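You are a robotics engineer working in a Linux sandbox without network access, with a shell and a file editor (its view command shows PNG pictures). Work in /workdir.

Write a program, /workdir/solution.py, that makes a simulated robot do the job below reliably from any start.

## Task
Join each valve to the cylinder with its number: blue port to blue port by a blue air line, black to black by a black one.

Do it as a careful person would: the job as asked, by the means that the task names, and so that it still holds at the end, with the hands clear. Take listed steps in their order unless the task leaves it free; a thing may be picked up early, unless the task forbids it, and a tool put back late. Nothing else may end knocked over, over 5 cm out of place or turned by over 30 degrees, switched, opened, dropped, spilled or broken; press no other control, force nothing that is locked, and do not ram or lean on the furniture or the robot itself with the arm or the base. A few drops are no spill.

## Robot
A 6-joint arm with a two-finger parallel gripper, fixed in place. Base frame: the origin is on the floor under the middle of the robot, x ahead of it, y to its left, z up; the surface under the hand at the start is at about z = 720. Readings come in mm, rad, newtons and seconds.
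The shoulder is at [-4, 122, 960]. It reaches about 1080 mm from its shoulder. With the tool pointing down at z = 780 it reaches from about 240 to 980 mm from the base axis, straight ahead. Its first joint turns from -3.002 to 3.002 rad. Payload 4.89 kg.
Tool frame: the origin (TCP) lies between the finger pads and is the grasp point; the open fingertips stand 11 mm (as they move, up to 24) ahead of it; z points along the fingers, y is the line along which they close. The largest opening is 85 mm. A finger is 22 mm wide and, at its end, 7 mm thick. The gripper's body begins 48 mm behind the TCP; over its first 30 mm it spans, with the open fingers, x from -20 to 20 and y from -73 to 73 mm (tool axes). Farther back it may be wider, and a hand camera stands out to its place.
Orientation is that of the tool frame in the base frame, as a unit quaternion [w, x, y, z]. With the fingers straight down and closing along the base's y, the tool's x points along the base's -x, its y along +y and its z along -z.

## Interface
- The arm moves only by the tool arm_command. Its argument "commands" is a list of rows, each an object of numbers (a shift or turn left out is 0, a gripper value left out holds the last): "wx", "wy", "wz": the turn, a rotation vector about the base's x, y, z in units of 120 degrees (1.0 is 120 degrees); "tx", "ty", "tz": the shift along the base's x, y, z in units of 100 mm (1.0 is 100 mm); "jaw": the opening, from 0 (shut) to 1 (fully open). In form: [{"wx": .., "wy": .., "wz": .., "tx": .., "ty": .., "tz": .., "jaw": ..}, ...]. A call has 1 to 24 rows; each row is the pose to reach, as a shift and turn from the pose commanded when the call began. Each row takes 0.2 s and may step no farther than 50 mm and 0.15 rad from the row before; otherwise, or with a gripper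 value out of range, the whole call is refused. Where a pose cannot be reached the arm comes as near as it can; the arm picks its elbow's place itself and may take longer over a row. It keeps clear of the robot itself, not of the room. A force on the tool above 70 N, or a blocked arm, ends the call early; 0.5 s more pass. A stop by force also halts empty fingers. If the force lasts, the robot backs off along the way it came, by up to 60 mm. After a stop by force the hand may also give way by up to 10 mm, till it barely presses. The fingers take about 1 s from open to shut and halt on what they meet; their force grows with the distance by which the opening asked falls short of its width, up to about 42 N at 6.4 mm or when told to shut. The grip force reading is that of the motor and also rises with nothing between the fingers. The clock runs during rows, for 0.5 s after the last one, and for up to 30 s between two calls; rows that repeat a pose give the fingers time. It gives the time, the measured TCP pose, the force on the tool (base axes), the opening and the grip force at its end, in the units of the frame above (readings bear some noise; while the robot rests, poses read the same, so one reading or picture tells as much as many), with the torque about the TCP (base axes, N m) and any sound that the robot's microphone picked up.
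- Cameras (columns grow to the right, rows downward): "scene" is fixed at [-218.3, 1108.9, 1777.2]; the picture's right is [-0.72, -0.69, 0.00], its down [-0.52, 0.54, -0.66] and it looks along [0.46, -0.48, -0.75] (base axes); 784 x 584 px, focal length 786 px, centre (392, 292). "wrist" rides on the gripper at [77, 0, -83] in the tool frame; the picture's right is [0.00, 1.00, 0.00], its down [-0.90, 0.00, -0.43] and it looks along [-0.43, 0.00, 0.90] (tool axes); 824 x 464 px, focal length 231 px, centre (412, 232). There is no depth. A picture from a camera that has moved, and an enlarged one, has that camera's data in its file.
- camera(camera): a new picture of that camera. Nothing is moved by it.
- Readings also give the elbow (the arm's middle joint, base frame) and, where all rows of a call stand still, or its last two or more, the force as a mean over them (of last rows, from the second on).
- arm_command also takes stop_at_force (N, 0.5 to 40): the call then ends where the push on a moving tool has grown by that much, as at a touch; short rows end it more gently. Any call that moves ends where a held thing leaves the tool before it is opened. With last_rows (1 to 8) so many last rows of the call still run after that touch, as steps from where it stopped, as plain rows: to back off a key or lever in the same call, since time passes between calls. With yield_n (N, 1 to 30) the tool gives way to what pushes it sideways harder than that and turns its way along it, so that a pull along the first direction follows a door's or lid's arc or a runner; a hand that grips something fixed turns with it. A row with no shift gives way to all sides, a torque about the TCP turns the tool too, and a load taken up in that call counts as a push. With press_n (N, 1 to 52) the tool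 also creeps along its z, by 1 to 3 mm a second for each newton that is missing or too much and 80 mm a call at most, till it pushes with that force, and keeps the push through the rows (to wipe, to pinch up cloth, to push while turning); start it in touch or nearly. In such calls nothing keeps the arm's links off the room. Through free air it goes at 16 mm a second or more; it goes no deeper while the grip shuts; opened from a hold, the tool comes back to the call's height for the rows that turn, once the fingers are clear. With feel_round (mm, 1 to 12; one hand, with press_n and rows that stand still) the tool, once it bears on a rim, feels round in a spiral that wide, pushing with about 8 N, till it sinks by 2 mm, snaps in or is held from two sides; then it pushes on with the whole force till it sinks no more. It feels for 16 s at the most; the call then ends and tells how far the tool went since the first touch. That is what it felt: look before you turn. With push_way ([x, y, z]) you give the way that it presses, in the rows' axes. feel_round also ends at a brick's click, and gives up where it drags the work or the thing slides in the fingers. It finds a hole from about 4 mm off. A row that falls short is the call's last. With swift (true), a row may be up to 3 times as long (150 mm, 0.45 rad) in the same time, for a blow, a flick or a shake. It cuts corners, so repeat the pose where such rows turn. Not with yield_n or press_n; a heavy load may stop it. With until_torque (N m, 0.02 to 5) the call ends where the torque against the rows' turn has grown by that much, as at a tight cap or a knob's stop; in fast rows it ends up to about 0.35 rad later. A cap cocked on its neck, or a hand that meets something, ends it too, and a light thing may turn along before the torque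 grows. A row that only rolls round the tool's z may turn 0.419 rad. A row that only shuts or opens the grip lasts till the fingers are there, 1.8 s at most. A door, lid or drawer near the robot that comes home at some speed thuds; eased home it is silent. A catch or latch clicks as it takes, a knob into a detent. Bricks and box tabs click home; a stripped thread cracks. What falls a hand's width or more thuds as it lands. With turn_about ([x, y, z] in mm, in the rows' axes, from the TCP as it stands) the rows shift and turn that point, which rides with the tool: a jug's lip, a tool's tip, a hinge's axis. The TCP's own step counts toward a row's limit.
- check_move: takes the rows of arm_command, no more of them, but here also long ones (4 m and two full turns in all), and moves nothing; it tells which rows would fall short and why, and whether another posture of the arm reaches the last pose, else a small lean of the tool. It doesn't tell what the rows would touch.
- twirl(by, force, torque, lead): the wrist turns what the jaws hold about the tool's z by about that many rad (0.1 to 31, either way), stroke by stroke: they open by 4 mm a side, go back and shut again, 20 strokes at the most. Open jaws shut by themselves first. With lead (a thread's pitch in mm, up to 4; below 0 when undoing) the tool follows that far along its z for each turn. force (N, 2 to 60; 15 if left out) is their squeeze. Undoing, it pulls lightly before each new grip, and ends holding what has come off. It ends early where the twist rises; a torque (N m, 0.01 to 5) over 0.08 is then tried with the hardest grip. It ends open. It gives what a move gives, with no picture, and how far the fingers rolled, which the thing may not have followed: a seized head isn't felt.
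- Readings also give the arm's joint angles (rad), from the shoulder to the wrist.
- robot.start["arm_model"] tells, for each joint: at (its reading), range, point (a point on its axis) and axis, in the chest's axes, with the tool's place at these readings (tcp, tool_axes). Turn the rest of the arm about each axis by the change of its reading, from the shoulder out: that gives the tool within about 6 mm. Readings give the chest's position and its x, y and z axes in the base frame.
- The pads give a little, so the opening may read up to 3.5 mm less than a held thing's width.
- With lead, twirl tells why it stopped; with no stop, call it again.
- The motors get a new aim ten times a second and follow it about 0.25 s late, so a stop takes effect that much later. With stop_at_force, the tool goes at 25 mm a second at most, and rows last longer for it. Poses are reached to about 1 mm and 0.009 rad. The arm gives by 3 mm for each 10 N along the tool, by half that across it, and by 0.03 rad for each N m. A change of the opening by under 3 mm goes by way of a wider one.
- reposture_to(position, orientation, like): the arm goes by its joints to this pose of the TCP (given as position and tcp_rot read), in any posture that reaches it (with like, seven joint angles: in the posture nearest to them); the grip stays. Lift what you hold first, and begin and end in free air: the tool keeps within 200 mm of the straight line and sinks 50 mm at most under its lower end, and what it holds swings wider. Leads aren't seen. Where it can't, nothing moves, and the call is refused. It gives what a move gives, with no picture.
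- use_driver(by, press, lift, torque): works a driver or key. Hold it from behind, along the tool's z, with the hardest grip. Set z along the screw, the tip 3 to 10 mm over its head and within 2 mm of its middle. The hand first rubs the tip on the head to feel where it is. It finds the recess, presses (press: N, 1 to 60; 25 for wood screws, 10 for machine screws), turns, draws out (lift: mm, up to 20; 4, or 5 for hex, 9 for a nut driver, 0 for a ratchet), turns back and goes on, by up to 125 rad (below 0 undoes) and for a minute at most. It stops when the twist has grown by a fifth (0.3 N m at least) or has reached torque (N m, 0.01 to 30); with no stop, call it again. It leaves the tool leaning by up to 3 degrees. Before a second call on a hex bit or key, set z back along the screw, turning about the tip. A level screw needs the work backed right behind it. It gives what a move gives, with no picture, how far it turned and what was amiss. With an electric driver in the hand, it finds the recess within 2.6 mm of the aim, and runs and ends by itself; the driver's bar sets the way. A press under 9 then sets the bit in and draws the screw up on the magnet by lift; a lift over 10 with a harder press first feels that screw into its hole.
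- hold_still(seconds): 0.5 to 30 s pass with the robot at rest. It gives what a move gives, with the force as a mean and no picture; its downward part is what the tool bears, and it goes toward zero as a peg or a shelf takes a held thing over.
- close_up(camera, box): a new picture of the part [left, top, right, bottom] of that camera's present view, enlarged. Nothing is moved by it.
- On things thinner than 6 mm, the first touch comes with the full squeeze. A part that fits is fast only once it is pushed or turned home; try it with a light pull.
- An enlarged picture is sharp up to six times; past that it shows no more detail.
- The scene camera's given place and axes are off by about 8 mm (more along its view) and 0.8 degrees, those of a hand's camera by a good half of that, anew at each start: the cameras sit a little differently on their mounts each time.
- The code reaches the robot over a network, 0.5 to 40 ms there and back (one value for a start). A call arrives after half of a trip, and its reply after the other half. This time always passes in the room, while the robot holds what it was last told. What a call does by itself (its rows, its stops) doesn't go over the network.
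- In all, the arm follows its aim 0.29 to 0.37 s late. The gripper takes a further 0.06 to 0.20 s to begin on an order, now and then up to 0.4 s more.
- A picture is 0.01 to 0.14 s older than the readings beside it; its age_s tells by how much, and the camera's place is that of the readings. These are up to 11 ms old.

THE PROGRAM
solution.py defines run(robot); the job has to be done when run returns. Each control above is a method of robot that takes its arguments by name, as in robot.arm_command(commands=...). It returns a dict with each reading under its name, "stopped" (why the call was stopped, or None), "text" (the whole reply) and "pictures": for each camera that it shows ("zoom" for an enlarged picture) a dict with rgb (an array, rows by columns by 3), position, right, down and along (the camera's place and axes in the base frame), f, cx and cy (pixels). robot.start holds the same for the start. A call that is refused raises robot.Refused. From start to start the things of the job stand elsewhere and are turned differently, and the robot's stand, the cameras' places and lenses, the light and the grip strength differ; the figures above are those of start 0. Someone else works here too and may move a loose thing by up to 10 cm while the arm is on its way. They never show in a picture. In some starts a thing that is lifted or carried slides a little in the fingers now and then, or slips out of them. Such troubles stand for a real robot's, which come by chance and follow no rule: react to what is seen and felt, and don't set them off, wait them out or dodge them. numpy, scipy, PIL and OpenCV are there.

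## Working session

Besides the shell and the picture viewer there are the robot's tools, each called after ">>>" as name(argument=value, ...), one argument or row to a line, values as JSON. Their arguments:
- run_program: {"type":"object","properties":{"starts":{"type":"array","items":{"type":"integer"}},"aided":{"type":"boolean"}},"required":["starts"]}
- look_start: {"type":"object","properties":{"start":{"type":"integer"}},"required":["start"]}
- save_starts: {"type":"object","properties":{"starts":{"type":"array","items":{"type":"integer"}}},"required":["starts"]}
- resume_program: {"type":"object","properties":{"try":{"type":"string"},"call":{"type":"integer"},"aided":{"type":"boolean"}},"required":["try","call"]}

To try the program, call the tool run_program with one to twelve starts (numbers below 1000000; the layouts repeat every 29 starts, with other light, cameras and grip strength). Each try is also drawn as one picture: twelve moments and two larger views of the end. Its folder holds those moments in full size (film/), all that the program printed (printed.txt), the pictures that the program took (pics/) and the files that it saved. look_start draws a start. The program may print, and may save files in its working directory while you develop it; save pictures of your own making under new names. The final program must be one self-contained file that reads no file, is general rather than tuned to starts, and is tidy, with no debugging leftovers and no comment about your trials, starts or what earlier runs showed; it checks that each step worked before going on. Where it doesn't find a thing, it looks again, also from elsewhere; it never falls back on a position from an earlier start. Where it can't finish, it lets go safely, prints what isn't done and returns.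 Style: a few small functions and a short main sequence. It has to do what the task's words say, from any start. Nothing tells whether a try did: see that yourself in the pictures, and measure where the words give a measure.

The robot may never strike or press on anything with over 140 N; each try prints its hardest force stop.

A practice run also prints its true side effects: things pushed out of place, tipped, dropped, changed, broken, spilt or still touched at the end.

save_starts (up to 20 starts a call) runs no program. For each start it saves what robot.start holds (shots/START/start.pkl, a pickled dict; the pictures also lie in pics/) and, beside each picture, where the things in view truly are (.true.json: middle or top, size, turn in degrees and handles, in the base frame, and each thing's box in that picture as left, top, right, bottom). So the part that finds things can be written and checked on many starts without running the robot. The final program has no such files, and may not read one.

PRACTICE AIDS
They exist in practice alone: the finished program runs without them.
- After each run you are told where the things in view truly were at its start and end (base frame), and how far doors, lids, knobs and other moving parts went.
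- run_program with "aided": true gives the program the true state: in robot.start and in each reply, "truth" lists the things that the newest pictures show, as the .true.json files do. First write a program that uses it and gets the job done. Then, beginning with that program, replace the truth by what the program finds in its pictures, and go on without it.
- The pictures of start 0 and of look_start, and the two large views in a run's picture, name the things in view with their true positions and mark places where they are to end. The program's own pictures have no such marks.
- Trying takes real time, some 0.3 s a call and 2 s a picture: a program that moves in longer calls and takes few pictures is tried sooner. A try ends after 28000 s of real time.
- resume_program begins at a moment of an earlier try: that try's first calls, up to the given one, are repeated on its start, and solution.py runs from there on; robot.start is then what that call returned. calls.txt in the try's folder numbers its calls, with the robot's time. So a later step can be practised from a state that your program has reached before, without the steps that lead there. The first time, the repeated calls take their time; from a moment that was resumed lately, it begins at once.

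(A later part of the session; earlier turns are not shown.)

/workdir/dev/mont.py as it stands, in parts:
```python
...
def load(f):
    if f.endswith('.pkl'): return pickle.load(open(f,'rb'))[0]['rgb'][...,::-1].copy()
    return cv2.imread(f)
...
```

```bash
cd /workdir; cat src/f_plan.py src/g_act.py
```

```text
# ---------------------------------------------------------------- where the hand fits

PAD_HALF_WIDTH, PAD_END = 11.0, 23.4
OPENING = 24.0
FLAT = 32 * DEG     # the least angle between fingers and coupling at which the hand clears the table
LEVEL = 16.0        # how far over its seat a coupling comes in to its port
REACH = 260.0       # how far from its port a line's loose end can lie


@functools.cache
def hand_points(opening):
    """Points all over the hand, in the tool's axes; the gap between the pads counts as part of it."""
    half = opening / 2
    boxes = [(-PAD_HALF_WIDTH, PAD_HALF_WIDTH, half + 7, -14, PAD_END, 2), (-9, 9, half + 13.5, -16, 16, 3),
             (-13, 13, half + 28, -40, -18, 5), (-20, 20, 55, -60, -40, 7), (-20, 20, 68, -85, -60, 7),
             (-37, 37, 42, -240, -88, 10), (-53, -31, 17, -121, -85, 6), (37, 97, 14, -117, -85, 6)]
    span = lambda low, high, step: np.linspace(low, high, int((high - low) / step) + 2)
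    points = []
    for low, high, width, back, front, step in boxes:
        block = np.stack(np.meshgrid(span(low, high, step), span(-width, width, step), span(back, front, step)), axis=-1)
        skin = np.ones(block.shape[:3], bool)
        skin[1:-1, 1:-1, 1:-1] = False
        points.append(block[skin])
    return np.concatenate(points)


@functools.cache
def in_fingers(slant):
    """Where a lying coupling comes to sit in the tool's axes, if the fingers meet its axis at this angle."""
    forward, up = np.array([np.sin(slant), 0, np.cos(slant)]), np.array([np.cos(slant), 0, -np.sin(slant)])
    pad = np.mgrid[-PAD_HALF_WIDTH:PAD_HALF_WIDTH:89j, 0:1, 0:PAD_END:95j].reshape(3, -1).T
    chord = pad[np.abs(pad @ up - (pad @ up).min() - 5.2) < 0.2]
    return Coupling(chord.mean(axis=0) + 2 * forward, forward)


def slant_of(held):
    return np.arctan2(held.axis[0], held.axis[2])


def holding(held, coupling, yaw):
    """The pose, with about this yaw, that brings a held coupling to the place of another one."""
    rough = attitude(yaw, np.arccos(-coupling.axis[2]) - slant_of(held))
    now = rough @ held.axis
    turn = np.cross(now, coupling.axis) / np.sinc(np.arccos(np.clip(now @ coupling.axis, -1, 1)) / np.pi)
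    return Pose.placing(held.centre, coupling.centre, Rotation.from_rotvec(turn).as_matrix() @ rough)


@dataclass
class Grip:
    """A way to take a lying coupling. With a skew, the fingers turn it as they shut."""
    coupling: Coupling
    slant: float = FLAT
    skew: float = 0.0
    gap: float = OPENING
    cost: float = 0.0
    direct: bool = True     # whether it can go into its port as it is taken

    @property
    def opening(self):
        return round(self.gap + 25 * abs(self.skew))

    @property
    def pose(self):
        yaw, rise = bearing(self.coupling.axis) + self.skew, self.coupling.axis[2]
        turned = Coupling(self.coupling.centre, heading(yaw) * np.sqrt(1 - rise ** 2) + rise * UP)
        return holding(in_fingers(self.slant), turned, yaw)


def clutter(arm, pile, grip, own):
    """A cost for what the hand meets when it comes down for this grip; `own` is the coupling to be taken."""
    pose = grip.pose
    if not all(arm.kinematics.reaches(pose.shifted(UP * lift)) for lift in (0, 45)):
        return np.inf
    points = pose.world(hand_points(grip.opening))
    points = points[points[:, 2] < TABLE + 90]
    height, fixed = points[:, 2] - TABLE, pile.grid.read(pile.fixed, points, 0)
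    if height.min() < 0 or (height < fixed + 4)[fixed > 0].any():
        return np.inf
    cost = 0.0
    for other in pile.couplings:
        if other is not own:
            level = np.column_stack([points[:, :2], np.maximum(points[:, 2], other.centre[2])])
            room = min(other.distance(level, -8, 8).min() - BODY_RADIUS, other.distance(level, CONE_END, STEM_END - 2).min() - 4)
            cost += max(0.0, 1.5 - room) ** 2 / 2
    lowest = points[(height < 2 * HOSE_RADIUS + 1) & (grip.coupling.distance(points, -60, STEM_END) > BODY_RADIUS + 3)]
    return cost + 12 * pile.grid.read(pile.hoses, lowest, 0).sum() / max(len(lowest), 20)


def best_grip(arm, bench, pile, coupling, key):
    """The cheapest way to take this coupling to a port, or None."""
    options = []
    jaws = [(0, OPENING, 0), (0, 17, 1.5), (15, OPENING, 1.2), (-15, OPENING, 1.2), (35, OPENING, 7), (-35, OPENING, 7)]
    for slant, (skew, gap, cost) in itertools.product([32, 40, 48, 55, 62, 76, 90, 105, 120], jaws):
        grip = Grip(coupling, slant * DEG, skew * DEG, gap)
        cost += clutter(arm, pile, grip, coupling)
        options.append(replace(grip, cost=cost + 6 + abs(slant - 76) / 60, direct=False))
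        if slant < 60 and abs(skew) < 20:
            options.append(replace(grip, cost=cost + ((slant - 32) / 13) ** 2))
    for grip in sorted(options, key=lambda grip: grip.cost):
        if grip.cost < np.inf and (not grip.direct or any(leans(arm, bench, in_fingers(grip.slant), key))):
            return grip
    return None


def hose_pull(arm, pile):
    """Where to pinch a hose on the table, and the shift that draws its couplings into the open."""
    shifts = [length * heading(way * DEG) for length in (110, 190) for way in range(0, 360, 20)]
    options = []
    for line in pile.lines:
        ends = np.array([end.centre for end in line.ends if end is not None])
        for (point, ahead), turn in itertools.product(zip(line.hose[6:-6:4], line.hose[7::4]), (0, np.pi)):
            grip = Grip(Coupling(at_height(point, TABLE + 5.6), heading(bearing(ahead - point) + turn)), 90 * DEG, gap=20)
            cost = 4 * clutter(arm, pile, grip, None) + 20 * pile.burden(line) + 10 * max(0.0, point[2] - TABLE - 5)
            options += [(cost - min(pile.room_at([point + shift, *ends + shift]), 110) + np.linalg.norm(shift) / 20, grip.pose, shift)
                        for shift in shifts if cost < 200 and (unit(point - ends) @ unit(shift) > 0.4).all()]
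    for _, pose, shift in sorted(options, key=lambda option: option[0]):
        if arm.kinematics.reaches(pose.shifted(shift)):
            return pose, shift
    raise Trouble("no line was found that can be taken")


def staging_grip(arm, pile, coupling, held, tether):
    """A low grip at a free place near by, where a held coupling can be laid down and taken again."""
    places = pile.grid.points()[::15, ::15][pile.room[::15, ::15] > 40] + UP * BODY_RADIUS
    yaws = np.arange(24) * np.pi / 12
    costs = np.linalg.norm(places - coupling.centre, axis=1)[:, None] / 70
    if tether is None:
        costs = costs + np.abs(wrap(yaws - bearing(coupling.axis))) / 0.7
    else:
        reach = np.linalg.norm((places - tether)[:, :2], axis=1)[:, None]
        costs = costs + np.abs(wrap(yaws - bearing(places - tether)[:, None])) / 0.6 + np.maximum(0, reach - REACH) / 10
    for index in np.argsort(costs, axis=None)[:2500]:
        place = Coupling(places[index // len(yaws)], heading(yaws[index % len(yaws)]))
        if pile.grid.read(pile.hoses, place.at(np.arange(-30.0, 36, 2)), 0).any():
            continue
        fits = lambda slant: all(clutter(arm, pile, Grip(place, slant, skew), coupling) < 0.5 for skew in (0, 0.2, -0.2))
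        slant = next(filter(fits, (FLAT, 44 * DEG)), None)
        if slant and fits(max(slant_of(held), FLAT)):
            return Grip(place, slant)
    raise Trouble("there is no free place to take the coupling anew")


def resting_place(pile, taken, port, outward):
    """Open table for the loose end of a line that is plugged into this port, away from the points `taken`."""
    places = pile.grid.points()[::8, ::8]
    free = cKDTree(np.array([port, *taken])[:, :2]).query(places[..., :2])[0]
    offset = (places - port) * [1, 1, 0]
    reach = np.linalg.norm(offset, axis=2)
    worth = (np.minimum(pile.room[::8, ::8], 110) + np.minimum(free, 45) + 100 * (offset @ outward) / reach
             - np.maximum(0, reach - REACH) - 0.2 * np.maximum(0, REACH - reach))
    return places[np.unravel_index(worth.argmax(), worth.shape)]


def hand_fits(arm, bench, pose, key):
    """Whether the hand keeps clear of the blocks and of the couplings in other ports."""
    hand = hand_points(14)
    points = pose.world(hand)
    floor = np.where(hand[:, 2] < -15, bench.roof(points) + 6, bench.ports[key][2] - 6)
    low = points[points[:, 2] < bench.centre[2] + 50]
    return (arm.kinematics.reaches(pose) and (points[:, 2] > floor).all()
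            and all(seated(bench.ports[other]).distance(low, CONE_END + 4, 0).min() > BODY_RADIUS + 3
                    for other in bench.plugged - {key}))


def way_fits(arm, bench, held, key, lean, offset):
    """Whether the hand fits all along the level way from this offset, and down into the port."""
    pose = holding(held, seated(bench.ports[key]), lean)
    return all(hand_fits(arm, bench, pose.shifted(by), key) for by in [0, *np.linspace(offset, 0, 5) + LEVEL * UP])


def leans(arm, bench, held, key):
    """The sides to which the hand can lean while the held coupling goes into this port."""
    poses = {lean: holding(held, seated(bench.ports[key]), lean) for lean in np.arange(5, 360, 10) * DEG}
    return (lean for lean, pose in poses.items() if hand_fits(arm, bench, pose, key) and arm.kinematics.reaches(pose.shifted(130 * UP)))


def underside(held):
    """A function that tells how far points lie above the hand's underside, with the held coupling upright at the origin."""
    points = holding(held, Coupling(np.zeros(3), -UP), 0.0).world(hand_points(14))
    grid = Grid.around(np.zeros(3), X, Y, (480, 480), 0.25)
    heights = np.full(grid.shape, 1e3)
    np.minimum.at(heights, tuple(np.clip(np.rint(grid.cell(points)), 0, grid.shape[0] - 1).astype(int)), points[:, 2])
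    heights = ndimage.minimum_filter(heights, 3)
    return lambda others: others[..., 2] - grid.read(heights, others, 0)


def from_stretch(points, start, end):
    """How far these points are from a straight stretch, seen from above."""
    share = np.clip((points - start)[:, :2] @ (end - start)[:2] / (np.sum((end - start)[:2] ** 2) + 1e-9), 0, 1)
    return np.linalg.norm((points - start - np.outer(share, end - start))[:, :2], axis=1)


def slack_lean(arm, port, trailing):
    """The lean at which the held hose runs straight back to the point `trailing`; other leans wind it round the fingers."""
    yaw = arm.kinematics.angles(arm.pose)[0]
    return yaw + wrap(bearing(port - trailing) - yaw)


def best_approach(arm, bench, held, key, slack, failed=()):
    """The hand's lean, and from what offset the coupling comes in level over the port; or None.

    A hose under the coupling is pressed onto the port and one at the stem's height is dragged onto it,
    but a higher one is pushed aside on the level way.
    """
    port = bench.ports[key]
    others = np.reshape([bench.ports[other] for other in bench.plugged - {key}], (-1, 3)) - port
    hoses = column(bench.web, port, 200, 0, 300)[::3] - port
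    for other in others:
        hoses = hoses[(from_stretch(hoses, other, other) > 11) | (hoses[:, 2] > other[2] + SEAT - CONE_END)]
    offsets = np.array([np.zeros(3), *[length * heading(way * DEG) for length in (14, 28, 45, 70) for way in range(0, 360, 30)]])
    offsets = [offset for offset in offsets if (from_stretch(others, offset, 0 * offset) > 20).all()]
    near = lambda distance, reach: np.exp(-(distance / reach) ** 4).sum()
    risks = [0.5 * near(from_stretch(hoses, offset, offset), 12) + 0.5 * near(from_stretch(hoses[hoses[:, 2] < 20], offset, 0 * offset), 8)
             + np.linalg.norm(offset) / 50 + sum(4 * np.exp(-np.sum((offset - other) ** 2) / 900) for _, other in failed)
             for offset in offsets]
    depth, weights = underside(held), np.exp(-np.linalg.norm(hoses, axis=1) / 90) / 6
    now, options = arm.kinematics.angles(arm.pose)[0], []
    for lean in leans(arm, bench, held, key):
        yaw = arm.kinematics.angles(holding(held, seated(port), lean))[0]
        cost = (0.5 * abs(yaw - now) + 1.2 * max(0.0, abs(yaw - slack) - 80 * DEG) ** 2
                + sum(2.5 * np.exp(-(wrap(lean - other) / 0.7) ** 2) for other, _ in failed))
        pressed = np.clip(depth((hoses - SEAT * UP - np.array(offsets)[:, None]) @ Rotation.from_rotvec(lean * UP).as_matrix()) / 30, 0, 2) @ weights
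        options += [(cost + 0.4 * pressed[0] + total, lean, offset) for total, offset in zip(0.6 * pressed + risks, offsets)]
    for cost, lean, offset in sorted(options, key=lambda option: option[0]):
        if way_fits(arm, bench, held, key, lean, offset):
            log('approach', cost, np.round(risks[0], 1), np.round(min(risks), 1), 'wind', round((arm.kinematics.angles(holding(held, seated(port), lean))[0] - slack) / DEG))
            return lean, offset
    return None


def pinch_pose(arm, bench, key, cover):
    """Where the fingers, pointing down, take hold of the hose that has these points over a port."""
    port = bench.ports[key]
    near, options = column(bench.web, port, 60, -4, 80), []
    for point, yaw in itertools.product(column(near, port, 24, -1, 30)[::2], np.arange(24) * np.pi / 12):
        pose = Pose.placing(PAD_END * UP, at_height(point, max(point[2] - 8, port[2] + 1.5)), attitude(yaw, 0.0))
        along, aside, up = np.abs((near - point) @ pose.axes).T
        hose = ((along < PAD_HALF_WIDTH) & (aside < 3.5) & (up < 7)).sum()
        in_the_way = ((along < PAD_HALF_WIDTH + 2) & (aside > 6) & (aside < 20) & (near[:, 2] > point[2] - 10)) @ np.exp(-up / 20)
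        same = np.mean(np.abs((cover - point) @ pose.axes[:, 1]) < 4.5)
        options.append((min(hose, 50) * same - 1.5 * in_the_way - 2 * abs(arm.kinematics.solve(pose)[1]), pose))
    for _, pose in sorted(options, key=lambda option: -option[0]):
        if hand_fits(arm, bench, pose, key):
            return pose
    raise Trouble("the hose over the port cannot be reached")
# ---------------------------------------------------------------- handling

OVER_ALL = TABLE + 260      # the hand passes over the plugged hoses at this height
CARRY = TABLE + 180         # a coupling is carried at this height
DANGLE = TABLE + 440        # held at this height, a line hangs free


def close_view(arm, guess, colour):
    return prepared([arm.look_at(guess.at(np.array([CONE_END, STEM_END])), 16)], COLOURS[colour], arm.table)


def holds_coupling(arm):
    return 11.5 < arm.opening < 15.0


def ease(arm, *goals, limit=5.0, step=10.0):
    """Move slowly; False if more than `limit` newtons stopped the move."""
    return arm.move(*goals, step=step, settle=0, stop_at_force=limit)


def carry(arm, *goals, **options):
    """The same, with a coupling in the fingers."""
    arrived = ease(arm, *goals, **options)
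    if arm.opening < 9:
        raise Trouble("the coupling slipped out of the fingers")
    return arrived


def rise(arm, height):
    """Take the hand straight up. Where a hose holds it back, step aside and try again; in the end, pull harder."""
    for turn, limit in zip(np.array([180, 90, 270, 0, 135, 225, 180, 90, 270]) * DEG, [3.5] * 6 + [8, 14, 20]):
        if arm.pose.position[2] > height - 2 or ease(arm, arm.pose.raised(height), limit=limit):
            return
        lower = arm.pose.shifted(-15 * UP).raised(min(arm.pose.position[2], TABLE + 100))
        ease(arm, lower, lower.shifted(70 * heading(lower.angles()[0] + turn)), limit=limit)
    raise Trouble("the hand is caught in a hose")


def withdraw(arm):
    """Open the fingers and take the hand up."""
    arm.set_jaw(OPENING + 2)
    if arm.pose.position[2] < CARRY:
        ease(arm, arm.pose.shifted(-60 * arm.pose.axes[:, 2]), limit=3.5)
    rise(arm, OVER_ALL)


def check_hold(arm, held, colour):
    """Where the coupling sits in the fingers now. It may have slid along its axis, or swung."""
    pose = arm.pose
    guess, closing = Coupling(pose.world(held.centre), pose.axes @ held.axis), pose.axes[:, 1]
    views = close_view(arm, guess, colour)

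    square = np.cross(guess.axis, closing)

    def fit(start):
        shifts, turns = [3 * start.axis, 0.3 * square, 0.5 * closing], [0.12 * np.cross(start.axis, closing), 0.02 * closing]
        return fit_coupling(views, start, shifts, turns, np.geomspace(1.2, 0.2, 10))

    found = refit(fit, views, guess, closing, 0.0)
    # One picture tells the slant poorly, so a small change of it counts only in part.
    turn = found.axis - guess.axis
    axis = unit(found.axis - 0.6 * np.exp(-(turn @ turn) / 0.04) * turn)
    found = fit_coupling(views, Coupling(found.centre, axis), [axis, 0.3 * closing], [], np.geomspace(0.6, 0.2, 4))
    new = Coupling(pose.local(found.centre), found.axis @ pose.axes, found.clarity)
    log('hold', found.clarity, new.centre - held.centre, slant_of(new) / DEG, new.axis[1] / DEG, new.centre, arm.force)
    return new if found.clarity > 0.31 else replace(held, clarity=0.0)


def shut_on(arm, coupling):
    """Shut the fingers on a coupling; where it then sits in them."""
    arm.set_jaw(0)
    log('grip', arm.opening, arm.force)
    if arm.opening < 11.5:
        raise Trouble("the fingers missed the coupling")
    return Coupling(arm.pose.local(coupling.centre) * [1, 0, 1], unit((coupling.axis @ arm.pose.axes) * [1, 0, 1]))


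def take(arm, grip, colour):
    """Grip a coupling that lies on the table, after a last look at it."""
    arm.move(grip.pose.raised(OVER_ALL), grip.pose.shifted(UP * 42), jaw=grip.opening + 8)
    found = fit_either_way(close_view(arm, grip.coupling, colour), grip.coupling, 3.0)
    log('hover', found.clarity, np.linalg.norm(found.centre - grip.coupling.centre))
    if found.clarity < 0.4 or found.axis @ grip.coupling.axis < 0:
        raise Trouble("the coupling does not lie as it seemed to")
    grip = replace(grip, coupling=found)
    arm.move(grip.pose.shifted(UP * 22), jaw=grip.opening, settle=0)
    arm.move(grip.pose, step=4, stop_at_force=6.0)
    return shut_on(arm, found)


def lay_down(arm, held, place, colour):
    """Bring the held coupling down onto this place on the table; how it sat in the fingers."""
    def resting(held):
        dip = max(0.0, FLAT - slant_of(held))
        return holding(held, Coupling(place.centre, place.axis * np.cos(dip) - UP * np.sin(dip)), bearing(place.axis))

    height = max(arm.pose.position[2], TABLE + 85)
    if not carry(arm, arm.pose.raised(height), resting(held).raised(height), resting(held).shifted(UP * 25), limit=7.0):
        raise Trouble("the coupling cannot be laid down")
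    held = check_hold(arm, held, colour)
    carry(arm, resting(held).shifted(UP * 25), resting(held).shifted(UP * 0.5), step=5, limit=4.0)
    return held


def take_anew(arm, held, grip, colour):
    """Lay the held coupling down between the fingers and take it again with this lower grip."""
    slants = np.linspace(slant_of(lay_down(arm, held, grip.coupling, colour)), grip.slant, 6)
    arm.set_jaw(18)
    ease(arm, *[replace(grip, slant=slant).pose.shifted(UP) for slant in slants])
    views = close_view(arm, grip.coupling, colour)
    found = refit(lambda start: fit_lying(views, start, 2.0), views, grip.coupling, UP, 4.0)
    log('caged', found.clarity, found.centre - grip.coupling.centre, wrap(bearing(found.axis) - bearing(grip.coupling.axis)) / DEG)
    if found.clarity < 0.4:
        raise Trouble("the coupling did not stay where it was laid")
    skew = wrap(bearing(grip.coupling.axis) - bearing(found.axis))
    arm.move(replace(grip, coupling=found, skew=skew - np.clip(skew, -0.3, 0.3)).pose, step=4, stop_at_force=6.0)
    held = check_hold(arm, shut_on(arm, found), colour)
    if not holds_coupling(arm) or not held.clarity or slant_of(held) > 56 * DEG:
        raise Trouble("the coupling is held askew")
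    return held


def lay_out(arm, held, start, rest, port):
    """Lift the line over `start` until it hangs free, and let its other end down at `rest`."""
    way = unit((port - rest) * [1, 1, 0])
    at = lambda place, z: holding(held, Coupling(at_height(place, z), unit(way - 0.45 * UP)), bearing(way))
    if not (carry(arm, arm.pose.raised(CARRY), at(start, DANGLE), at(rest + 15 * way, DANGLE), limit=7.0, step=15)
            and carry(arm, at(rest + 15 * way, DANGLE - 130))):
        raise Trouble("the line is caught")


def lead_over(arm, held, tether, port):
    """Lift a line's second end high enough for its hose to pass over the other couplings."""
    here = arm.pose.world(held.centre)
    middle = (here + port) / 2
    height = tether[2] + np.sqrt(max(REACH ** 2 - np.sum((middle - tether)[:2] ** 2), 130 ** 2))
    lean = arm.pose.angles()[0]
    if not carry(arm, arm.pose.shifted(UP * 70), holding(held, Coupling(at_height(middle, height), -UP), lean)):
        raise Trouble("the line is caught")


def push_home(arm, held, port, feel):
    """Feel the coupling into the port below it; whether it snapped in at its full depth."""
    arm.command([{}] * 4, press_n=20, feel_round=feel, push_way=[0, 0, -1])
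    gap = arm.pose.world(held.centre) - seated(port).centre
    log('pressed', gap, arm.reading.get('heard'), str(arm.reading['stopped'])[17:50], arm.force)
    return "snap" in arm.reading["text"] and gap[2] < 2.4


def try_port(arm, bench, held, key, approach, attempt):
    """Come down beside the port, go over it and press the coupling in; whether that worked, and the hold."""
    port, (lean, offset) = bench.ports[key], approach
    at = lambda offset: holding(held, seated(port + offset), lean)
    top = at(offset + UP * np.clip(np.percentile([*bench.web[:, 2], 0], 99.7) - port[2] + 30, 125, 190))
    if not carry(arm, arm.pose.raised(top.position[2] - 40), top):
        raise Trouble("the line is caught")
    held = check_hold(arm, held, key[1])
    way = [at(offset + 100 * UP), at(offset + LEVEL * UP), at(LEVEL * UP)]
    if way_fits(arm, bench, held, key, lean, offset) and carry(arm, *way, limit=6.0 + 3 * attempt):
        before, held = held, check_hold(arm, held, key[1])
        if abs(slant_of(held) - slant_of(before)) < 10 * DEG and carry(arm, at(LEVEL * UP)) and push_home(arm, held, port, 3 + attempt):
            return True, held
        carry(arm, arm.pose.raised(at(22 * UP).position[2]), step=4, limit=25.0)
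    rise(arm, top.position[2])
    return False, held


def plug(arm, bench, held, key, trailing):
    """Push the held coupling home in its port. If it won't go in, come from other sides."""
    slack, failed = slack_lean(arm, bench.ports[key], trailing), []
    while len(failed) < 3 and (approach := best_approach(arm, bench, held, key, slack, failed)):
        log('plug', key, round(wrap(approach[0] - bearing(bench.across)) / DEG), approach[1] @ np.transpose([bench.along, bench.across]))
        done, held = try_port(arm, bench, held, key, approach, len(failed))
        if done:
            bench.plugged.add(key)
            return
        failed.append(approach)
    raise Trouble("the coupling does not go into its port")


def pull_hose(arm, pose, *shifts):
    """Pinch a hose and draw it through these shifts, or until it is taut."""
    arm.move(pose.raised(OVER_ALL), jaw=20, settle=0)
    ease(arm, pose, limit=6.0)
    arm.set_jaw(0)
    log('pinch', arm.opening, arm.pose.position - pose.position)
    ease(arm, *map(pose.shifted, shifts), limit=3.5)
    log('lifted', arm.opening, arm.pose.position - pose.position)
    withdraw(arm)


def grip_plugged(arm, bench, key, height, trailing):
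    """Grip a coupling that stands this far over its seat; how it sits in the fingers, or None if there is none."""
    held = replace(in_fingers(FLAT), centre=in_fingers(FLAT).at(2.0))
    approach = best_approach(arm, bench, held, key, slack_lean(arm, bench.ports[key], trailing))
    if approach is None:
        raise Trouble("the hand does not fit at the port")
    pose = holding(held, seated(bench.ports[key] + height * UP), approach[0])
    back = pose.shifted(-60 * pose.axes[:, 2])
    arm.move(back.raised(OVER_ALL), jaw=OPENING + 4, settle=0)
    if not ease(arm, back, pose, limit=8.0):
        raise Trouble("the hand does not get to the plugged coupling")
    arm.set_jaw(0)
    log('grip', arm.opening, arm.force)
    return held if arm.opening > 11.5 else None


def unplug(arm, bench, key, trailing):
    held = grip_plugged(arm, bench, key, 0.0, trailing)
    if held is None:
        raise Trouble("the fingers missed the plugged coupling")
    bench.plugged.discard(key)
    bench.web = bench.web[from_stretch(bench.web, bench.ports[key], bench.ports[key]) > 12]
    carry(arm, arm.pose.shifted(UP * 30), step=4, limit=25.0)
    return held
```

```bash
cd /workdir; cat src/h_main.py; cat dev/hooks.py; ls runs/024_start34 runs/024_start34/pics | head -60
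```

```text
# ---------------------------------------------------------------- the job

TRIES = 8       # with one line, before the others get their turn


class Job:
    """Plugs the lines in, one end after the other. A line is known by its valve's port."""

    def __init__(self, arm, bench):
        self.arm, self.bench = arm, bench
        self.piles = {}         # by colour, the last survey, for as long as it should hold
        self.load = None        # the held coupling, its colour, the table's map and where the line's other end is
        self.picks = []         # where couplings were reached for
        self.rests = []         # where the present line's loose end was let down
        self.tries = collections.Counter()      # by line, or by port and remedy
        self.setbacks = 0       # how often a step has failed since a line was last finished
        scene = Picture.of(arm.robot.start["pictures"]["scene"])
        areas = [Grid.around(at_height(bench.centre + side * 330 * bench.along, TABLE), bench.along, bench.across,
                             (340, 440), 1.0).points() for side in (1, -1)]
        blue = [np.mean((scene.sample(area, blueness(scene.rgb)) > 0.5) & scene.sees(area)) for area in areas]
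        self.outward = np.outer([1, -1] if blue[0] > blue[1] else [-1, 1], bench.along)

    def open_ports(self, valve):
        return [key for key in (valve, self.bench.mate(valve)) if key not in self.bench.plugged]

    def count(self, colour, open_ports):
        """How many lines of this colour have so many ends in no port."""
        return sum(len(self.open_ports((0, colour, place))) == open_ports for place in range(4))

    def unfinished(self):
        """The lines still to be done, the most pressing first."""
        bench = self.bench

        def rank(valve):
            """A begun line; one whose enclosed port is getting buried; black before blue; those far from their pile."""
            ports = self.open_ports(valve)
            buried = any(bench.enclosed(key) and len(column(bench.web, bench.ports[key], 10, 0, 24)) > 12 for key in ports)
            return (self.tries[valve] // TRIES, len(ports), not buried, -valve[1], not bench.enclosed(bench.mate(valve)),
                    bench.ports[valve] @ self.outward[valve[1]])

        return sorted(filter(self.open_ports, np.ndindex(1, 2, 4)), key=rank)

    def failures(self, coupling):
        return sum(np.linalg.norm(coupling.centre - place) < 10 for place in self.picks)

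    def inspect(self):
        """Map the plugged hoses, and see to every port that doesn't look as it should."""
        arm, bench = self.arm, self.bench
        pictures = photograph_bench(arm, bench)
        bench.bare = bench.bare or pictures
        bench.web = read_web(pictures, bench)
        views = [prepared(pictures, colour, arm.table) for colour in COLOURS]
        for key in np.ndindex(2, 2, 4):
            height = standing(views[key[1]], bench, key)
            expected = height is not None and height < 3 if key in bench.plugged else height is None
            if not expected and self.tries[key, "reseat"] < 2:
                self.tries[key, "reseat"] += 1
                self.reseat(key, height or 0.0)
                return self.inspect()

    def reseat(self, key, height):
        """Feel whether a coupling stands in this port, and if so, make it fast."""
        arm, bench = self.arm, self.bench
        port, other = bench.ports[key], bench.ports[bench.mate(key)]
        log('reseat', key, height)
        held = grip_plugged(arm, bench, key, height, other)
        bench.plugged.discard(key)
        if held is not None:
            push_home(arm, held, port, 1)
            if carry(arm, arm.pose.shifted(25 * UP), step=3, limit=4.0):
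                plug(arm, bench, held, key, other)
            bench.plugged.add(key)
        withdraw(arm)

    def uncover(self, key):
        """Lift away hoses that lie so low over a port that a coupling would pin them down."""
        for _ in range(3):
            radius, height = (11, 24) if self.tries[key, "plug"] else (8.5, 17)
            cover = column(self.bench.web, self.bench.ports[key], radius, 0, height)
            if len(cover) < 8:
                return
            turn = self.tries[key, "lift"]
            self.tries[key, "lift"] += 1
            log('uncover', key, len(cover), cover.mean(axis=0) - self.bench.ports[key])
            aside = 90 * min(turn, 1) * heading(2.4 * turn)
            pull_hose(self.arm, pinch_pose(self.arm, self.bench, key, cover), 35 * UP, 150 * UP + aside)
            self.inspect()

    def survey(self, colour):
        """The views of a pile and what they show. After each setback it is seen from other places."""
        self.piles.pop(colour, None)
        shift = 50 * min(self.setbacks, 1) * heading(2.4 * self.setbacks)
        views = prepared(photograph_pile(self.arm, self.bench, self.outward[colour], shift), COLOURS[colour], self.arm.table)
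        return views, read_pile(views, self.bench, self.outward[colour])

    def pick(self, pile, grip, colour, tether=None):
        """Take a coupling so that it can be plugged in."""
        self.picks.append(grip.coupling.centre)
        log('take', round(grip.slant / DEG), round(grip.skew / DEG), grip.gap, grip.direct, grip.cost)
        held = take(self.arm, grip, colour)
        if not (grip.direct and holds_coupling(self.arm)):
            held = take_anew(self.arm, held, staging_grip(self.arm, pile, grip.coupling, held, tether), colour)
        return held

    def let_go(self):
        """Draw a held line out over open table and put it down there; then take the hand up."""
        load, self.load = self.load, None
        with contextlib.suppress(Trouble):
            if load and self.arm.opening > 9:
                held, colour, pile, other = load
                ahead = Coupling(at_height(other + REACH * self.outward[colour], TABLE), self.outward[colour])
                lay_down(self.arm, held, staging_grip(self.arm, pile, ahead, held, other).coupling, colour)
        with contextlib.suppress(Trouble):
            withdraw(self.arm)

    def plug(self, pile, held, key, other):
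        """Plug in the held coupling, whose line ends at the point `other`."""
        self.load = held, key[1], pile, other
        self.tries[key, "plug"] += 1
        plug(self.arm, self.bench, held, key, other)
        self.load, self.tries[key, "plug"] = None, 0
        withdraw(self.arm)

    def lay_and_plug(self, pile, line, held, key, start=None):
        """Lift the held line free, let its other end down on open table, and plug it in."""
        port, outward = self.bench.ports[key], self.outward[key[1]]
        taken = [point for other in pile.lines if other is not line for point in other.points]
        rest = resting_place(pile, taken + self.rests, port, outward)
        log('rest', (rest - self.bench.centre) @ np.transpose([self.bench.across, self.bench.along]))
        self.rests.append(rest)
        self.load = held, key[1], pile, rest
        lay_out(self.arm, held, rest + 130 * outward if start is None else start, rest, port)
        self.plug(pile, held, key, rest)

    def first_end(self, key):
        """Plug any line of the port's colour into this port. If none lies well for that, draw one into the open."""
        arm, bench, colour = self.arm, self.bench, key[1]
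        pile = self.piles.pop(colour, None) or self.survey(colour)[1]
        all_whole = sum(line.ends[1] is not None for line in pile.lines) >= self.count(colour, 2)
        lane = bench.ports[key] + REACH * self.outward[colour]
        options = []
        for line in pile.lines:
            cost = 8 * min(pile.burden(line), 2) + np.linalg.norm((line.points - lane)[:, :2], axis=1).min() / 40
            for end in line.ends if line.ends[1] else () if all_whole else line.ends[:1]:
                if grip := best_grip(arm, bench, pile, end, key):
                    trouble = grip.cost + 10 * self.failures(end)
                    if trouble < 11 + 8 * self.tries[key, "draw"]:
                        options.append((cost + trouble - 4 * (line.ends[1] is None), grip, line))
        log('first', [round(float(o[0]), 1) for o in options])
        if not pile.lines and self.setbacks:
            self.outward[colour] *= -1
        if options:
            _, grip, line = min(options, key=lambda option: option[0])
            self.lay_and_plug(pile, line, self.pick(pile, grip, colour), key, grip.coupling.centre)
        else:
            self.tries[key, "draw"] += 1
            pose, shift = hose_pull(arm, pile)
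            log('draw', (pose.position - bench.centre) @ np.transpose([bench.across, bench.along]), shift @ np.transpose([bench.across, bench.along]))
            pull_hose(arm, pose, 35 * UP, 35 * UP + shift, 6 * UP + shift)

    def loose_end(self, key):
        """The pile, and in it the line that is plugged into this port, or None."""
        arm, bench, colour = self.arm, self.bench, key[1]
        views, pile = self.survey(colour)
        single = [line for line in pile.lines if line.ends[1] is None]
        single = [line for line in single if all(line.ends[0].clarity > other.ends[0].clarity - 0.08 for other in single)]
        whole = [line for line in pile.lines if line.ends[1] is not None]
        if len(single) == self.count(colour, 1) == 1 and len(whole) == self.count(colour, 2) and all(line.lead > 0.06 for line in whole):
            return pile, single[0]
        anchor = seated(bench.ports[key])
        target = anchor.centre + 70 * self.outward[colour] + 30 * UP
        pictures = arm.tour([(target, 380, bearing(bench.across) + yaw * DEG, 12 * DEG) for yaw in (-90, -30, 30, 90)])
        pile = read_pile(views + prepared(pictures, COLOURS[colour], arm.table), bench, self.outward[colour], [anchor])
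        return pile, next((line for line in pile.lines if line.ends[1] is anchor and line.lead > 0.04), None)

    def second_end(self, key):
        """Plug in the line that comes from this port's mate. If its end can't be had, lay the line out anew."""
        arm, bench, colour, mate = self.arm, self.bench, key[1], self.bench.mate(key)
        tether = bench.ports[mate]
        pile, line = self.loose_end(mate)
        grip = line and self.failures(line.ends[0]) < 2 and best_grip(arm, bench, pile, line.ends[0], key)
        log('second', line and (line.ends[0].centre - bench.centre) @ np.transpose([bench.across, bench.along]), line and pile.burden(line), grip and grip.cost)
        if grip and grip.cost + 12 * pile.burden(line) < 7 + 6 * len(self.rests):
            held = self.pick(pile, grip, colour, tether)
            self.load = held, colour, pile, tether
            lead_over(arm, held, tether, bench.ports[key])
            self.plug(pile, held, key, tether)
            others = [other for other in pile.lines if other is not line]
            self.piles[colour] = replace(pile, lines=others) if others else None
        else:
            self.lay_and_plug(pile, line, unplug(arm, bench, mate, tether + self.outward[colour]), mate)

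    def join(self, valve):
        """Join a valve's port to its cylinder's, or at least get on with it."""
        self.tries[valve] += 1
        for key in self.open_ports(valve):
            self.uncover(key)
        if len(self.open_ports(valve)) == 2:
            self.first_end(valve)
        for key in self.open_ports(valve) * 2:
            if len(self.open_ports(valve)) == 1:
                self.second_end(key)
        if not self.open_ports(valve):
            self.rests, self.setbacks = [], 0

    def work(self):
        """Go on until an inspection finds all lines in place, or every try is used up."""
        for _ in range(60):
            try:
                self.inspect()
                valves = self.unfinished()
                if not valves or self.tries[valves[0]] >= 2 * TRIES:
                    return
                self.join(valves[0])
            except Exception as trouble:
                log('TROUBLE', trouble if isinstance(trouble, Trouble) else __import__('traceback').format_exc())
                print(f"Trying again: {trouble}.")
                self.setbacks += 1
                self.let_go()


def run(robot):
    arm = Arm(robot)
    try:
        job = Job(arm, measure_bench(arm))
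        job.work()
    except (Trouble, robot.Refused) as trouble:
        print(f"The job is not finished: {trouble}.")
        with contextlib.suppress(Trouble, robot.Refused):
            withdraw(arm)
        return
    for _, colour, place in job.unfinished():
        print(f"Not done: the {COLOURS[colour]} line of the valve at place {place + 1} in its row.")
    print("Finished." if job.unfinished() else "All eight lines are joined.")


# ---- development hooks
import pickle, time
np.set_printoptions(precision=1,suppress=True,linewidth=200)
_L=open('log.txt','a'); _S={'n':0}
def log(*a):
    t=_S['arm'].reading.get('time_s',0) if 'arm' in _S else 0
    print(f'{t:.0f}',*[f'{x:.2f}' if isinstance(x,(float,np.floating)) else x for x in a],file=_L,flush=True)
_init=Arm.__init__
def _i(self,robot): _init(self,robot); _S['arm']=self
Arm.__init__=_i
_mb=measure_bench
def measure_bench(arm):
    b=_mb(arm); pickle.dump((b.ports,b.partner,arm.camera_error,arm.table),open('bench.pkl','wb')); return b
def _dump(pics): return [(cv2.imencode('.png',q.rgb.astype(np.uint8))[1],q.camera.position,q.camera.axes,q.focal,q.centre) for q in pics]
_prep=prepared
def prepared(pictures,colour,*a):
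    _S['colour']=colour; return _prep(pictures,colour,*a)
_rp=read_pile
def read_pile(pics,bench,outward,anchors=()):
    t=time.process_time(); p=_rp(pics,bench,outward,anchors); n=_S['n']; _S['n']+=1
    pickle.dump((_dump(pics),_S['colour'],outward,[a.centre for a in anchors],set(bench.plugged)),open(f'sv{n:02d}.pkl','wb'))
    log(f'survey {n} {time.process_time()-t:.0f}s',_S['colour'],' '.join('('+','.join(f'{c.clarity:.2f}' if c else '-' for c in l.ends)+f' {l.score:.2f}/{l.lead:.2f} b{p.burden(l):.1f})' for l in p.lines))
    g=p.grid; P=g.points()+UP*3
    im=mean_seen(np.array([np.where(q.sees(P)[...,None],q.sample(P),np.nan) for q in pics[:6]]))
    im=np.ascontiguousarray(np.clip(im*1.2,0,255).astype(np.uint8)[...,::-1]); im[p.fixed>0]=im[p.fixed>0]*[.8,.8,1]
    for k,l in enumerate(p.lines): cv2.polylines(im,[np.round(g.cell(l.hose)[::-1].T*16).astype(np.int32)],False,[(0,0,255),(0,200,0),(255,0,255),(0,255,255),(255,255,255)][k%5],1,cv2.LINE_AA,4)
    for c in p.couplings: cv2.circle(im,tuple(int(x) for x in g.cell(c.at(24.))[::-1]),3,(0,0,255),1)
    cv2.imwrite(f'sv{n:02d}.jpg',im); return p
_cmd=Arm.command
def _c(self,rows,**o):
    r=_cmd(self,rows,**o)
    if not r and 'feel_round' not in o: log('stopped',str(self.reading['stopped'])[:90],self.force,self.pose.position)
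    return r
Arm.command=_c
_pl=Job.plug
def _p(self,*a):
    arm,bench=self.arm,self.bench
    try: return _pl(self,*a)
    finally:
        c=Picture.of(arm.robot.start['pictures']['scene']).project(bench.centre+UP*40)
        z=arm.robot.close_up(camera='scene',box=[int(max(0,c[0]-170)),int(max(0,c[1]-127)),int(min(784,c[0]+170)),int(min(584,c[1]+127))])
        _S['k']=_S.get('k',0)+1; log('scene',_S['k']); cv2.imwrite(f'sc{_S["k"]:02d}.jpg',z['pictures']['zoom']['rgb'][...,::-1])
Job.plug=_p
def _plan(P,bench,k=2):
    centre=bench.centre; im=np.full((280*k,360*k,3),255,np.uint8); P=P[np.argsort(P[:,2])]
    f=lambda p:(int(180*k+k*(p-centre)@bench.along),int(140*k-k*(p-centre)@bench.across))
    col=cv2.applyColorMap(np.clip((P[:,2]-centre[2]+10)*2.3,0,255).astype(np.uint8)[:,None],cv2.COLORMAP_JET)[:,0] if len(P) else []
    for p,c in zip(P,col): cv2.circle(im,f(p),2,tuple(int(x) for x in c),-1)
    for key in np.ndindex(2,2,4): cv2.circle(im,f(bench.ports[key]),8*k,(0,0,0) if key in bench.plugged else (255,0,255),1)
    return im
_rw=read_web
def read_web(pics,bench):
    w=_rw(pics,bench); n=_S['w']=_S.get('w',-1)+1
    pickle.dump((_dump(pics),set(bench.plugged)),open(f'web{n:02d}.pkl','wb')); cv2.imwrite(f'web{n:02d}.png',_plan(w,bench))
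    log('web',n,len(pics),len(w),{''.join(map(str,k)):c for k in np.ndindex(2,2,4) if k not in bench.plugged and (c:=len(column(w,bench.ports[k],8.5,0,20)))})
    return w
_work=Job.work
def _w(self):
    _work(self); b=self.bench; r=self.arm.robot
    if 'truth' in r.start:
        for cam in ('wrist','scene'):
            t=r.camera(camera=cam)['truth']; t=t['things'] if isinstance(t,dict) else t
            pickle.dump(t,open(f'truth_{cam}.pkl','wb'))
            def port(c):
                k=min(np.ndindex(2,2,4),key=lambda k:np.linalg.norm(b.ports[k]-c['centre']))
                return ''.join(map(str,k))+f"({np.linalg.norm((b.ports[k]-c['centre'])[:2]):.0f},{c['centre'][2]:.0f},{c.get('tilt')})"
            log('TRUTH',cam,*['|' if x['name']=='air line' else port(x) for x in t if x['name'] in('air line','hose coupling')])
Job.work=_w
runs/024_start34:
bench.pkl
calls.txt
film
film.png
log.txt
pics
printed.txt
solution.py
truth_scene.pkl
truth_wrist.pkl
web00.pkl
web00.png
web01.pkl
web01.png
web02.pkl
web02.png
web03.pkl
web03.png
web04.pkl
web04.png
web05.pkl
web05.png
web06.pkl
web06.png
web07.pkl
web07.png
web08.pkl
web08.png
web09.pkl
web09.png
web10.pkl
web10.png
web11.pkl
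web11.png
web12.pkl
web12.png
web13.pkl
web13.png
web14.pkl
web14.png
web15.pkl
web15.png
web16.pkl
web16.png
web17.pkl
web17.png
web18.pkl
web18.png
web19.pkl
web19.png
web20.pkl
web20.png
web21.pkl
web21.png
web22.pkl
web22.png
web23.pkl
web23.png
web24.pkl
```

```bash
cd /workdir; python3 -c "
import pickle,glob
import numpy as np
np.set_printoptions(precision=2,suppress=True)
for f in sorted(glob.glob('runs/02[2-4]*/bench.pkl')):
    p,pa,e,t=pickle.load(open(f,'rb')); print(f,t,t[0]/t[2],t[1]/t[2])
"; grep -h TRUTH runs/024_*/log.txt | cut -c1-420; ls runs/024_start34/pics | head -50; cat dev/mont.py dev/at.py
```

```text
runs/022_start15/bench.pkl [161. 151. 133.] 1.2105263 1.1353383
runs/022_start22/bench.pkl [157. 148. 125.] 1.256 1.184
runs/022_start7/bench.pkl [136. 127. 108.] 1.2592592 1.175926
runs/022_start9/bench.pkl [154. 150. 133.] 1.1578947 1.1278195
runs/023_start30/bench.pkl [146. 134. 110.] 1.3272728 1.2181818
runs/023_start31/bench.pkl [147. 142. 125.] 1.176 1.136
runs/023_start33/bench.pkl [136. 127. 113.] 1.2035398 1.1238939
runs/023_start35/bench.pkl [121. 117. 100.] 1.21 1.17
runs/023_start37/bench.pkl [166. 158. 136.] 1.2205882 1.1617647
runs/023_start40/bench.pkl [141. 133. 111.] 1.2702702 1.1981982
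runs/023_start41/bench.pkl [126. 123. 108.] 1.1666666 1.1388888
runs/023_start45/bench.pkl [165. 166. 149.] 1.1073825 1.114094
runs/024_start32/bench.pkl [176. 167. 148.] 1.1891892 1.1283784
runs/024_start34/bench.pkl [91. 86. 69.] 1.3188406 1.2463768
runs/024_start39/bench.pkl [143. 139. 123.] 1.1626016 1.1300813
runs/024_start47/bench.pkl [175. 163. 141.] 1.2411348 1.1560284
runs/024_start48/bench.pkl [135. 132. 116.] 1.1637931 1.137931
runs/024_start49/bench.pkl [138. 136. 122.] 1.1311475 1.1147541
runs/024_start52/bench.pkl [167. 160. 143.] 1.1678321 1.1188811
runs/024_start53/bench.pkl [143. 135. 118.] 1.2118644 1.1440678
runs/024_start55/bench.pkl [123. 122. 109.] 1.1284404 1.119266
runs/024_start56/bench.pkl [163. 151. 130.] 1.2538462 1.1615385
runs/024_start57/bench.pkl [163. 156. 136.] 1.1985294 1.1470588
runs/024_start70/bench.pkl [153. 143. 118.] 1.2966101 1.2118644
1502 TRUTH wrist | 001(0,774,0) 103(0,780,0) | 000(0,774,1) 101(0,780,2) | 003(1,774,0) 102(0,780,0) | 002(1,775,1) 100(2,780,3) | 112(1,780,0) 013(0,774,0) |
1502 TRUTH scene | 001(0,774,0) 103(0,780,0) | 000(0,774,1) 101(0,780,2) | 003(1,774,0) 102(0,780,0) | 002(1,775,1) 100(2,780,3) | 112(1,780,0) 013(0,774,0) |
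2202 TRUTH wrist | 103(112,727,90) 103(94,727,90) | 003(92,727,90) 003(73,727,90) | 003(186,727,90) 003(156,727,90) | 113(133,727,90) 113(141,727,90) | 000(165,727,90) 000(128,727,90) |
2202 TRUTH scene | 103(112,727,90) 103(94,727,90) | 003(92,727,90) 003(73,727,90) | 003(186,727,90) 003(156,727,90) | 113(133,727,90) 113(141,727,90) | | 100(129,727,90) 100(104,727,90)
1627 TRUTH wrist | 001(1,774,1) 103(1,780,2) | 002(0,774,1) 100(1,780,1) | 000(0,774,0) 101(1,780,1) | 102(1,780,2) 003(0,774,0) | 010(1,774,0) 111(0,780,0) |
1627 TRUTH scene | 001(1,774,1) 103(1,780,2) | 002(0,774,1) 100(1,780,1) | 000(0,774,0) 101(1,780,1) | 102(1,780,2) 003(0,774,0) | 010(1,774,0) 111(0,780,0) |
1701 TRUTH wrist | 001(0,774,1) 103(0,780,0) | 102(1,780,2) 003(1,774,1) | 101(1,781,3) 000(0,774,0) | 002(0,774,0) 100(0,780,0) | 112(1,781,1) 013(0,774,0) |
1701 TRUTH scene | 001(0,774,1) 103(0,780,0) | 102(1,780,2) 003(1,774,1) | 101(1,781,3) 000(0,774,0) | 002(0,774,0) 100(0,780,0) | 112(1,781,1) 013(0,774,0) |
1506 TRUTH wrist | 103(0,780,2) 001(1,774,1) | 003(1,774,0) 102(0,780,2) | 101(0,780,0) 000(1,774,1) | 002(1,774,1) 100(0,780,1) | 110(1,780,1) 012(0,774,0) |
1506 TRUTH scene | 103(0,780,2) 001(1,774,1) | 003(1,774,0) 102(0,780,2) | 101(0,780,0) 000(1,774,1) | 002(1,774,1) 100(0,780,1) | 110(1,780,1) 012(0,774,0) |
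2252 TRUTH wrist | 000(1,774,0) 101(1,780,0) | 001(0,774,0) 103(1,780,0) | 003(0,775,1) 102(0,781,2) | 100(1,781,3) 002(0,774,0) | 111(0,780,1) 010(0,774,0) |
2252 TRUTH scene | 000(1,774,0) 101(1,780,0) | 001(0,774,0) 103(1,780,0) | 003(0,775,1) 102(0,781,2) | 100(1,781,3) 002(0,774,0) | 111(0,780,1) 010(0,774,0) |
2542 TRUTH wrist | 002(1,774,1) 100(0,780,1) | 001(1,774,1) 103(1,780,1) | 000(0,774,0) 101(0,780,1) | 003(1,774,1) 102(0,780,1) | 011(1,774,1) 113(1,780,1) |
2542 TRUTH scene | 002(1,774,1) 100(0,780,1) | 001(1,774,1) 103(1,780,1) | 000(0,774,0) 101(0,780,1) | 003(1,774,1) 102(0,780,1) | 011(1,774,1) 113(1,780,1) |
1656 TRUTH wrist | 001(0,775,1) 103(1,780,0) | 003(1,774,1) 102(1,780,0) | 101(1,780,0) 000(0,774,0) | 002(0,774,0) 100(0,781,2) | 112(0,780,1) 013(1,774,0) |
1656 TRUTH scene | 001(0,775,1) 103(1,780,0) | 003(1,774,1) 102(1,780,0) | 101(1,780,0) 000(0,774,0) | 002(0,774,0) 100(0,781,2) | 112(0,780,1) 013(1,774,0) |
1660 TRUTH wrist | 103(1,780,1) 001(1,774,0) | 003(1,774,1) 102(0,780,1) | 101(1,780,1) 000(0,774,0) | 002(1,774,1) 100(1,780,2) | 110(1,780,1) 012(1,774,0) |
1660 TRUTH scene | 103(1,780,1) 001(1,774,0) | 003(1,774,1) 102(0,780,1) | 101(1,780,1) 000(0,774,0) | 002(1,774,1) 100(1,780,2) | 110(1,780,1) 012(1,774,0) |
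1685 TRUTH wrist | 001(1,774,1) 103(1,780,2) | 003(1,774,1) 102(1,780,2) | 101(1,780,2) 000(0,774,1) | 100(0,780,0) 002(1,774,1) | 011(0,774,0) 113(0,780,0) |
1685 TRUTH scene | 001(1,774,1) 103(1,780,2) | 003(1,774,1) 102(1,780,2) | 101(1,780,2) 000(0,774,1) | 100(0,780,0) 002(1,774,1) | 011(0,774,0) 113(0,780,0) |
1552 TRUTH wrist | 103(1,780,1) 001(1,774,1) | 000(1,774,1) 101(1,780,1) | 003(0,774,1) 102(1,780,1) | 002(1,774,2) 100(1,781,2) | 110(1,780,2) 012(0,774,0) |
1552 TRUTH scene | 103(1,780,1) 001(1,774,1) | 000(1,774,1) 101(1,780,1) | 003(0,774,1) 102(1,780,1) | 002(1,774,2) 100(1,781,2) | 110(1,780,2) 012(0,774,0) |
2004 TRUTH wrist | 001(1,774,0) 103(1,780,0) | 003(1,774,0) 102(0,781,0) | 101(1,780,2) 000(1,774,0) | 002(1,774,1) 100(1,780,2) | 013(1,774,0) 112(1,781,1) |
2004 TRUTH scene | 001(1,774,0) 103(1,780,0) | 003(1,774,0) 102(0,781,0) | 101(1,780,2) 000(1,774,0) | 002(1,774,1) 100(1,780,2) | 013(1,774,0) 112(1,781,1) |
000_scene.json
000_scene.png
000_wrist.json
000_wrist.png
002_zoom.json
002_zoom.png
005_zoom.json
005_zoom.png
007_zoom.json
007_zoom.png
010_zoom.json
010_zoom.png
012_zoom.json
012_zoom.png
015_zoom.json
015_zoom.png
017_zoom.json
017_zoom.png
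020_zoom.json
020_zoom.png
022_zoom.json
022_zoom.png
025_zoom.json
025_zoom.png
027_zoom.json
027_zoom.png
030_zoom.json
030_zoom.png
032_zoom.json
032_zoom.png
035_zoom.json
035_zoom.png
039_zoom.json
039_zoom.png
041_zoom.json
041_zoom.png
044_zoom.json
044_zoom.png
046_zoom.json
046_zoom.png
048_zoom.json
048_zoom.png
050_zoom.json
050_zoom.png
054_zoom.json
054_zoom.png
057_zoom.json
057_zoom.png
059_zoom.json
059_zoom.png
import sys, numpy as np, cv2, pickle
def load(f):
    if f.endswith('.pkl'): return pickle.load(open(f,'rb'))[0]['rgb'][...,::-1].copy()
    return cv2.imread(f)
def mont(files,out,cols=2,w=824,label=True):
    ims=[]
    for f in files:
        i=load(f) if isinstance(f,str) else f
        i=cv2.resize(i,(w,int(i.shape[0]*w/i.shape[1])),interpolation=cv2.INTER_AREA)
        if label and isinstance(f,str): cv2.putText(i,f.split('/')[-1],(4,14),0,0.45,(0,255,255),1)
        ims.append(i)
    rows=[]
    for k in range(0,len(ims),cols):
        r=ims[k:k+cols]; h=max(i.shape[0] for i in r)
        row=np.zeros((h,w*cols,3),np.uint8)
        for j,i in enumerate(r): row[:i.shape[0],j*w:(j+1)*w]=i
        rows.append(row)
    cv2.imwrite(out,np.vstack(rows))
if __name__=='__main__':
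    mont(sys.argv[3:],'/workdir/dev/v.png',int(sys.argv[1]),int(sys.argv[2]))
import sys,glob,json,re
run=sys.argv[1]
fs=sorted(glob.glob(run+'/pics/*zoom.json'))
calls=[l.split() for l in open(run+'/calls.txt') if re.match(r'\d+ ',l)]
ts=[float(c[1]) for c in calls if c[3]=='close_up']
assert len(ts)==len(fs),(len(ts),len(fs))
for t in sys.argv[2:]:
    if '-' in t:
        a,b=map(float,t.split('-')); print(*[f[:-4]+'png' for f,x in zip(fs,ts) if a<=x<=b])
    else: print(min(zip(fs,ts),key=lambda p:abs(p[1]-float(t)))[0][:-4]+'png')
```

```bash
cd /workdir; R=runs/024_start34/pics; python3 dev/mont.py 3 520 $R/000_scene.png $R/000_wrist.png $R/002_zoom.png $R/005_zoom.png $R/007_zoom.png $R/010_zoom.png $R/015_zoom.png $R/020_zoom.png $R/025_zoom.png $R/039_zoom.png $R/044_zoom.png $R/050_zoom.png
```

```text
(no output)
```

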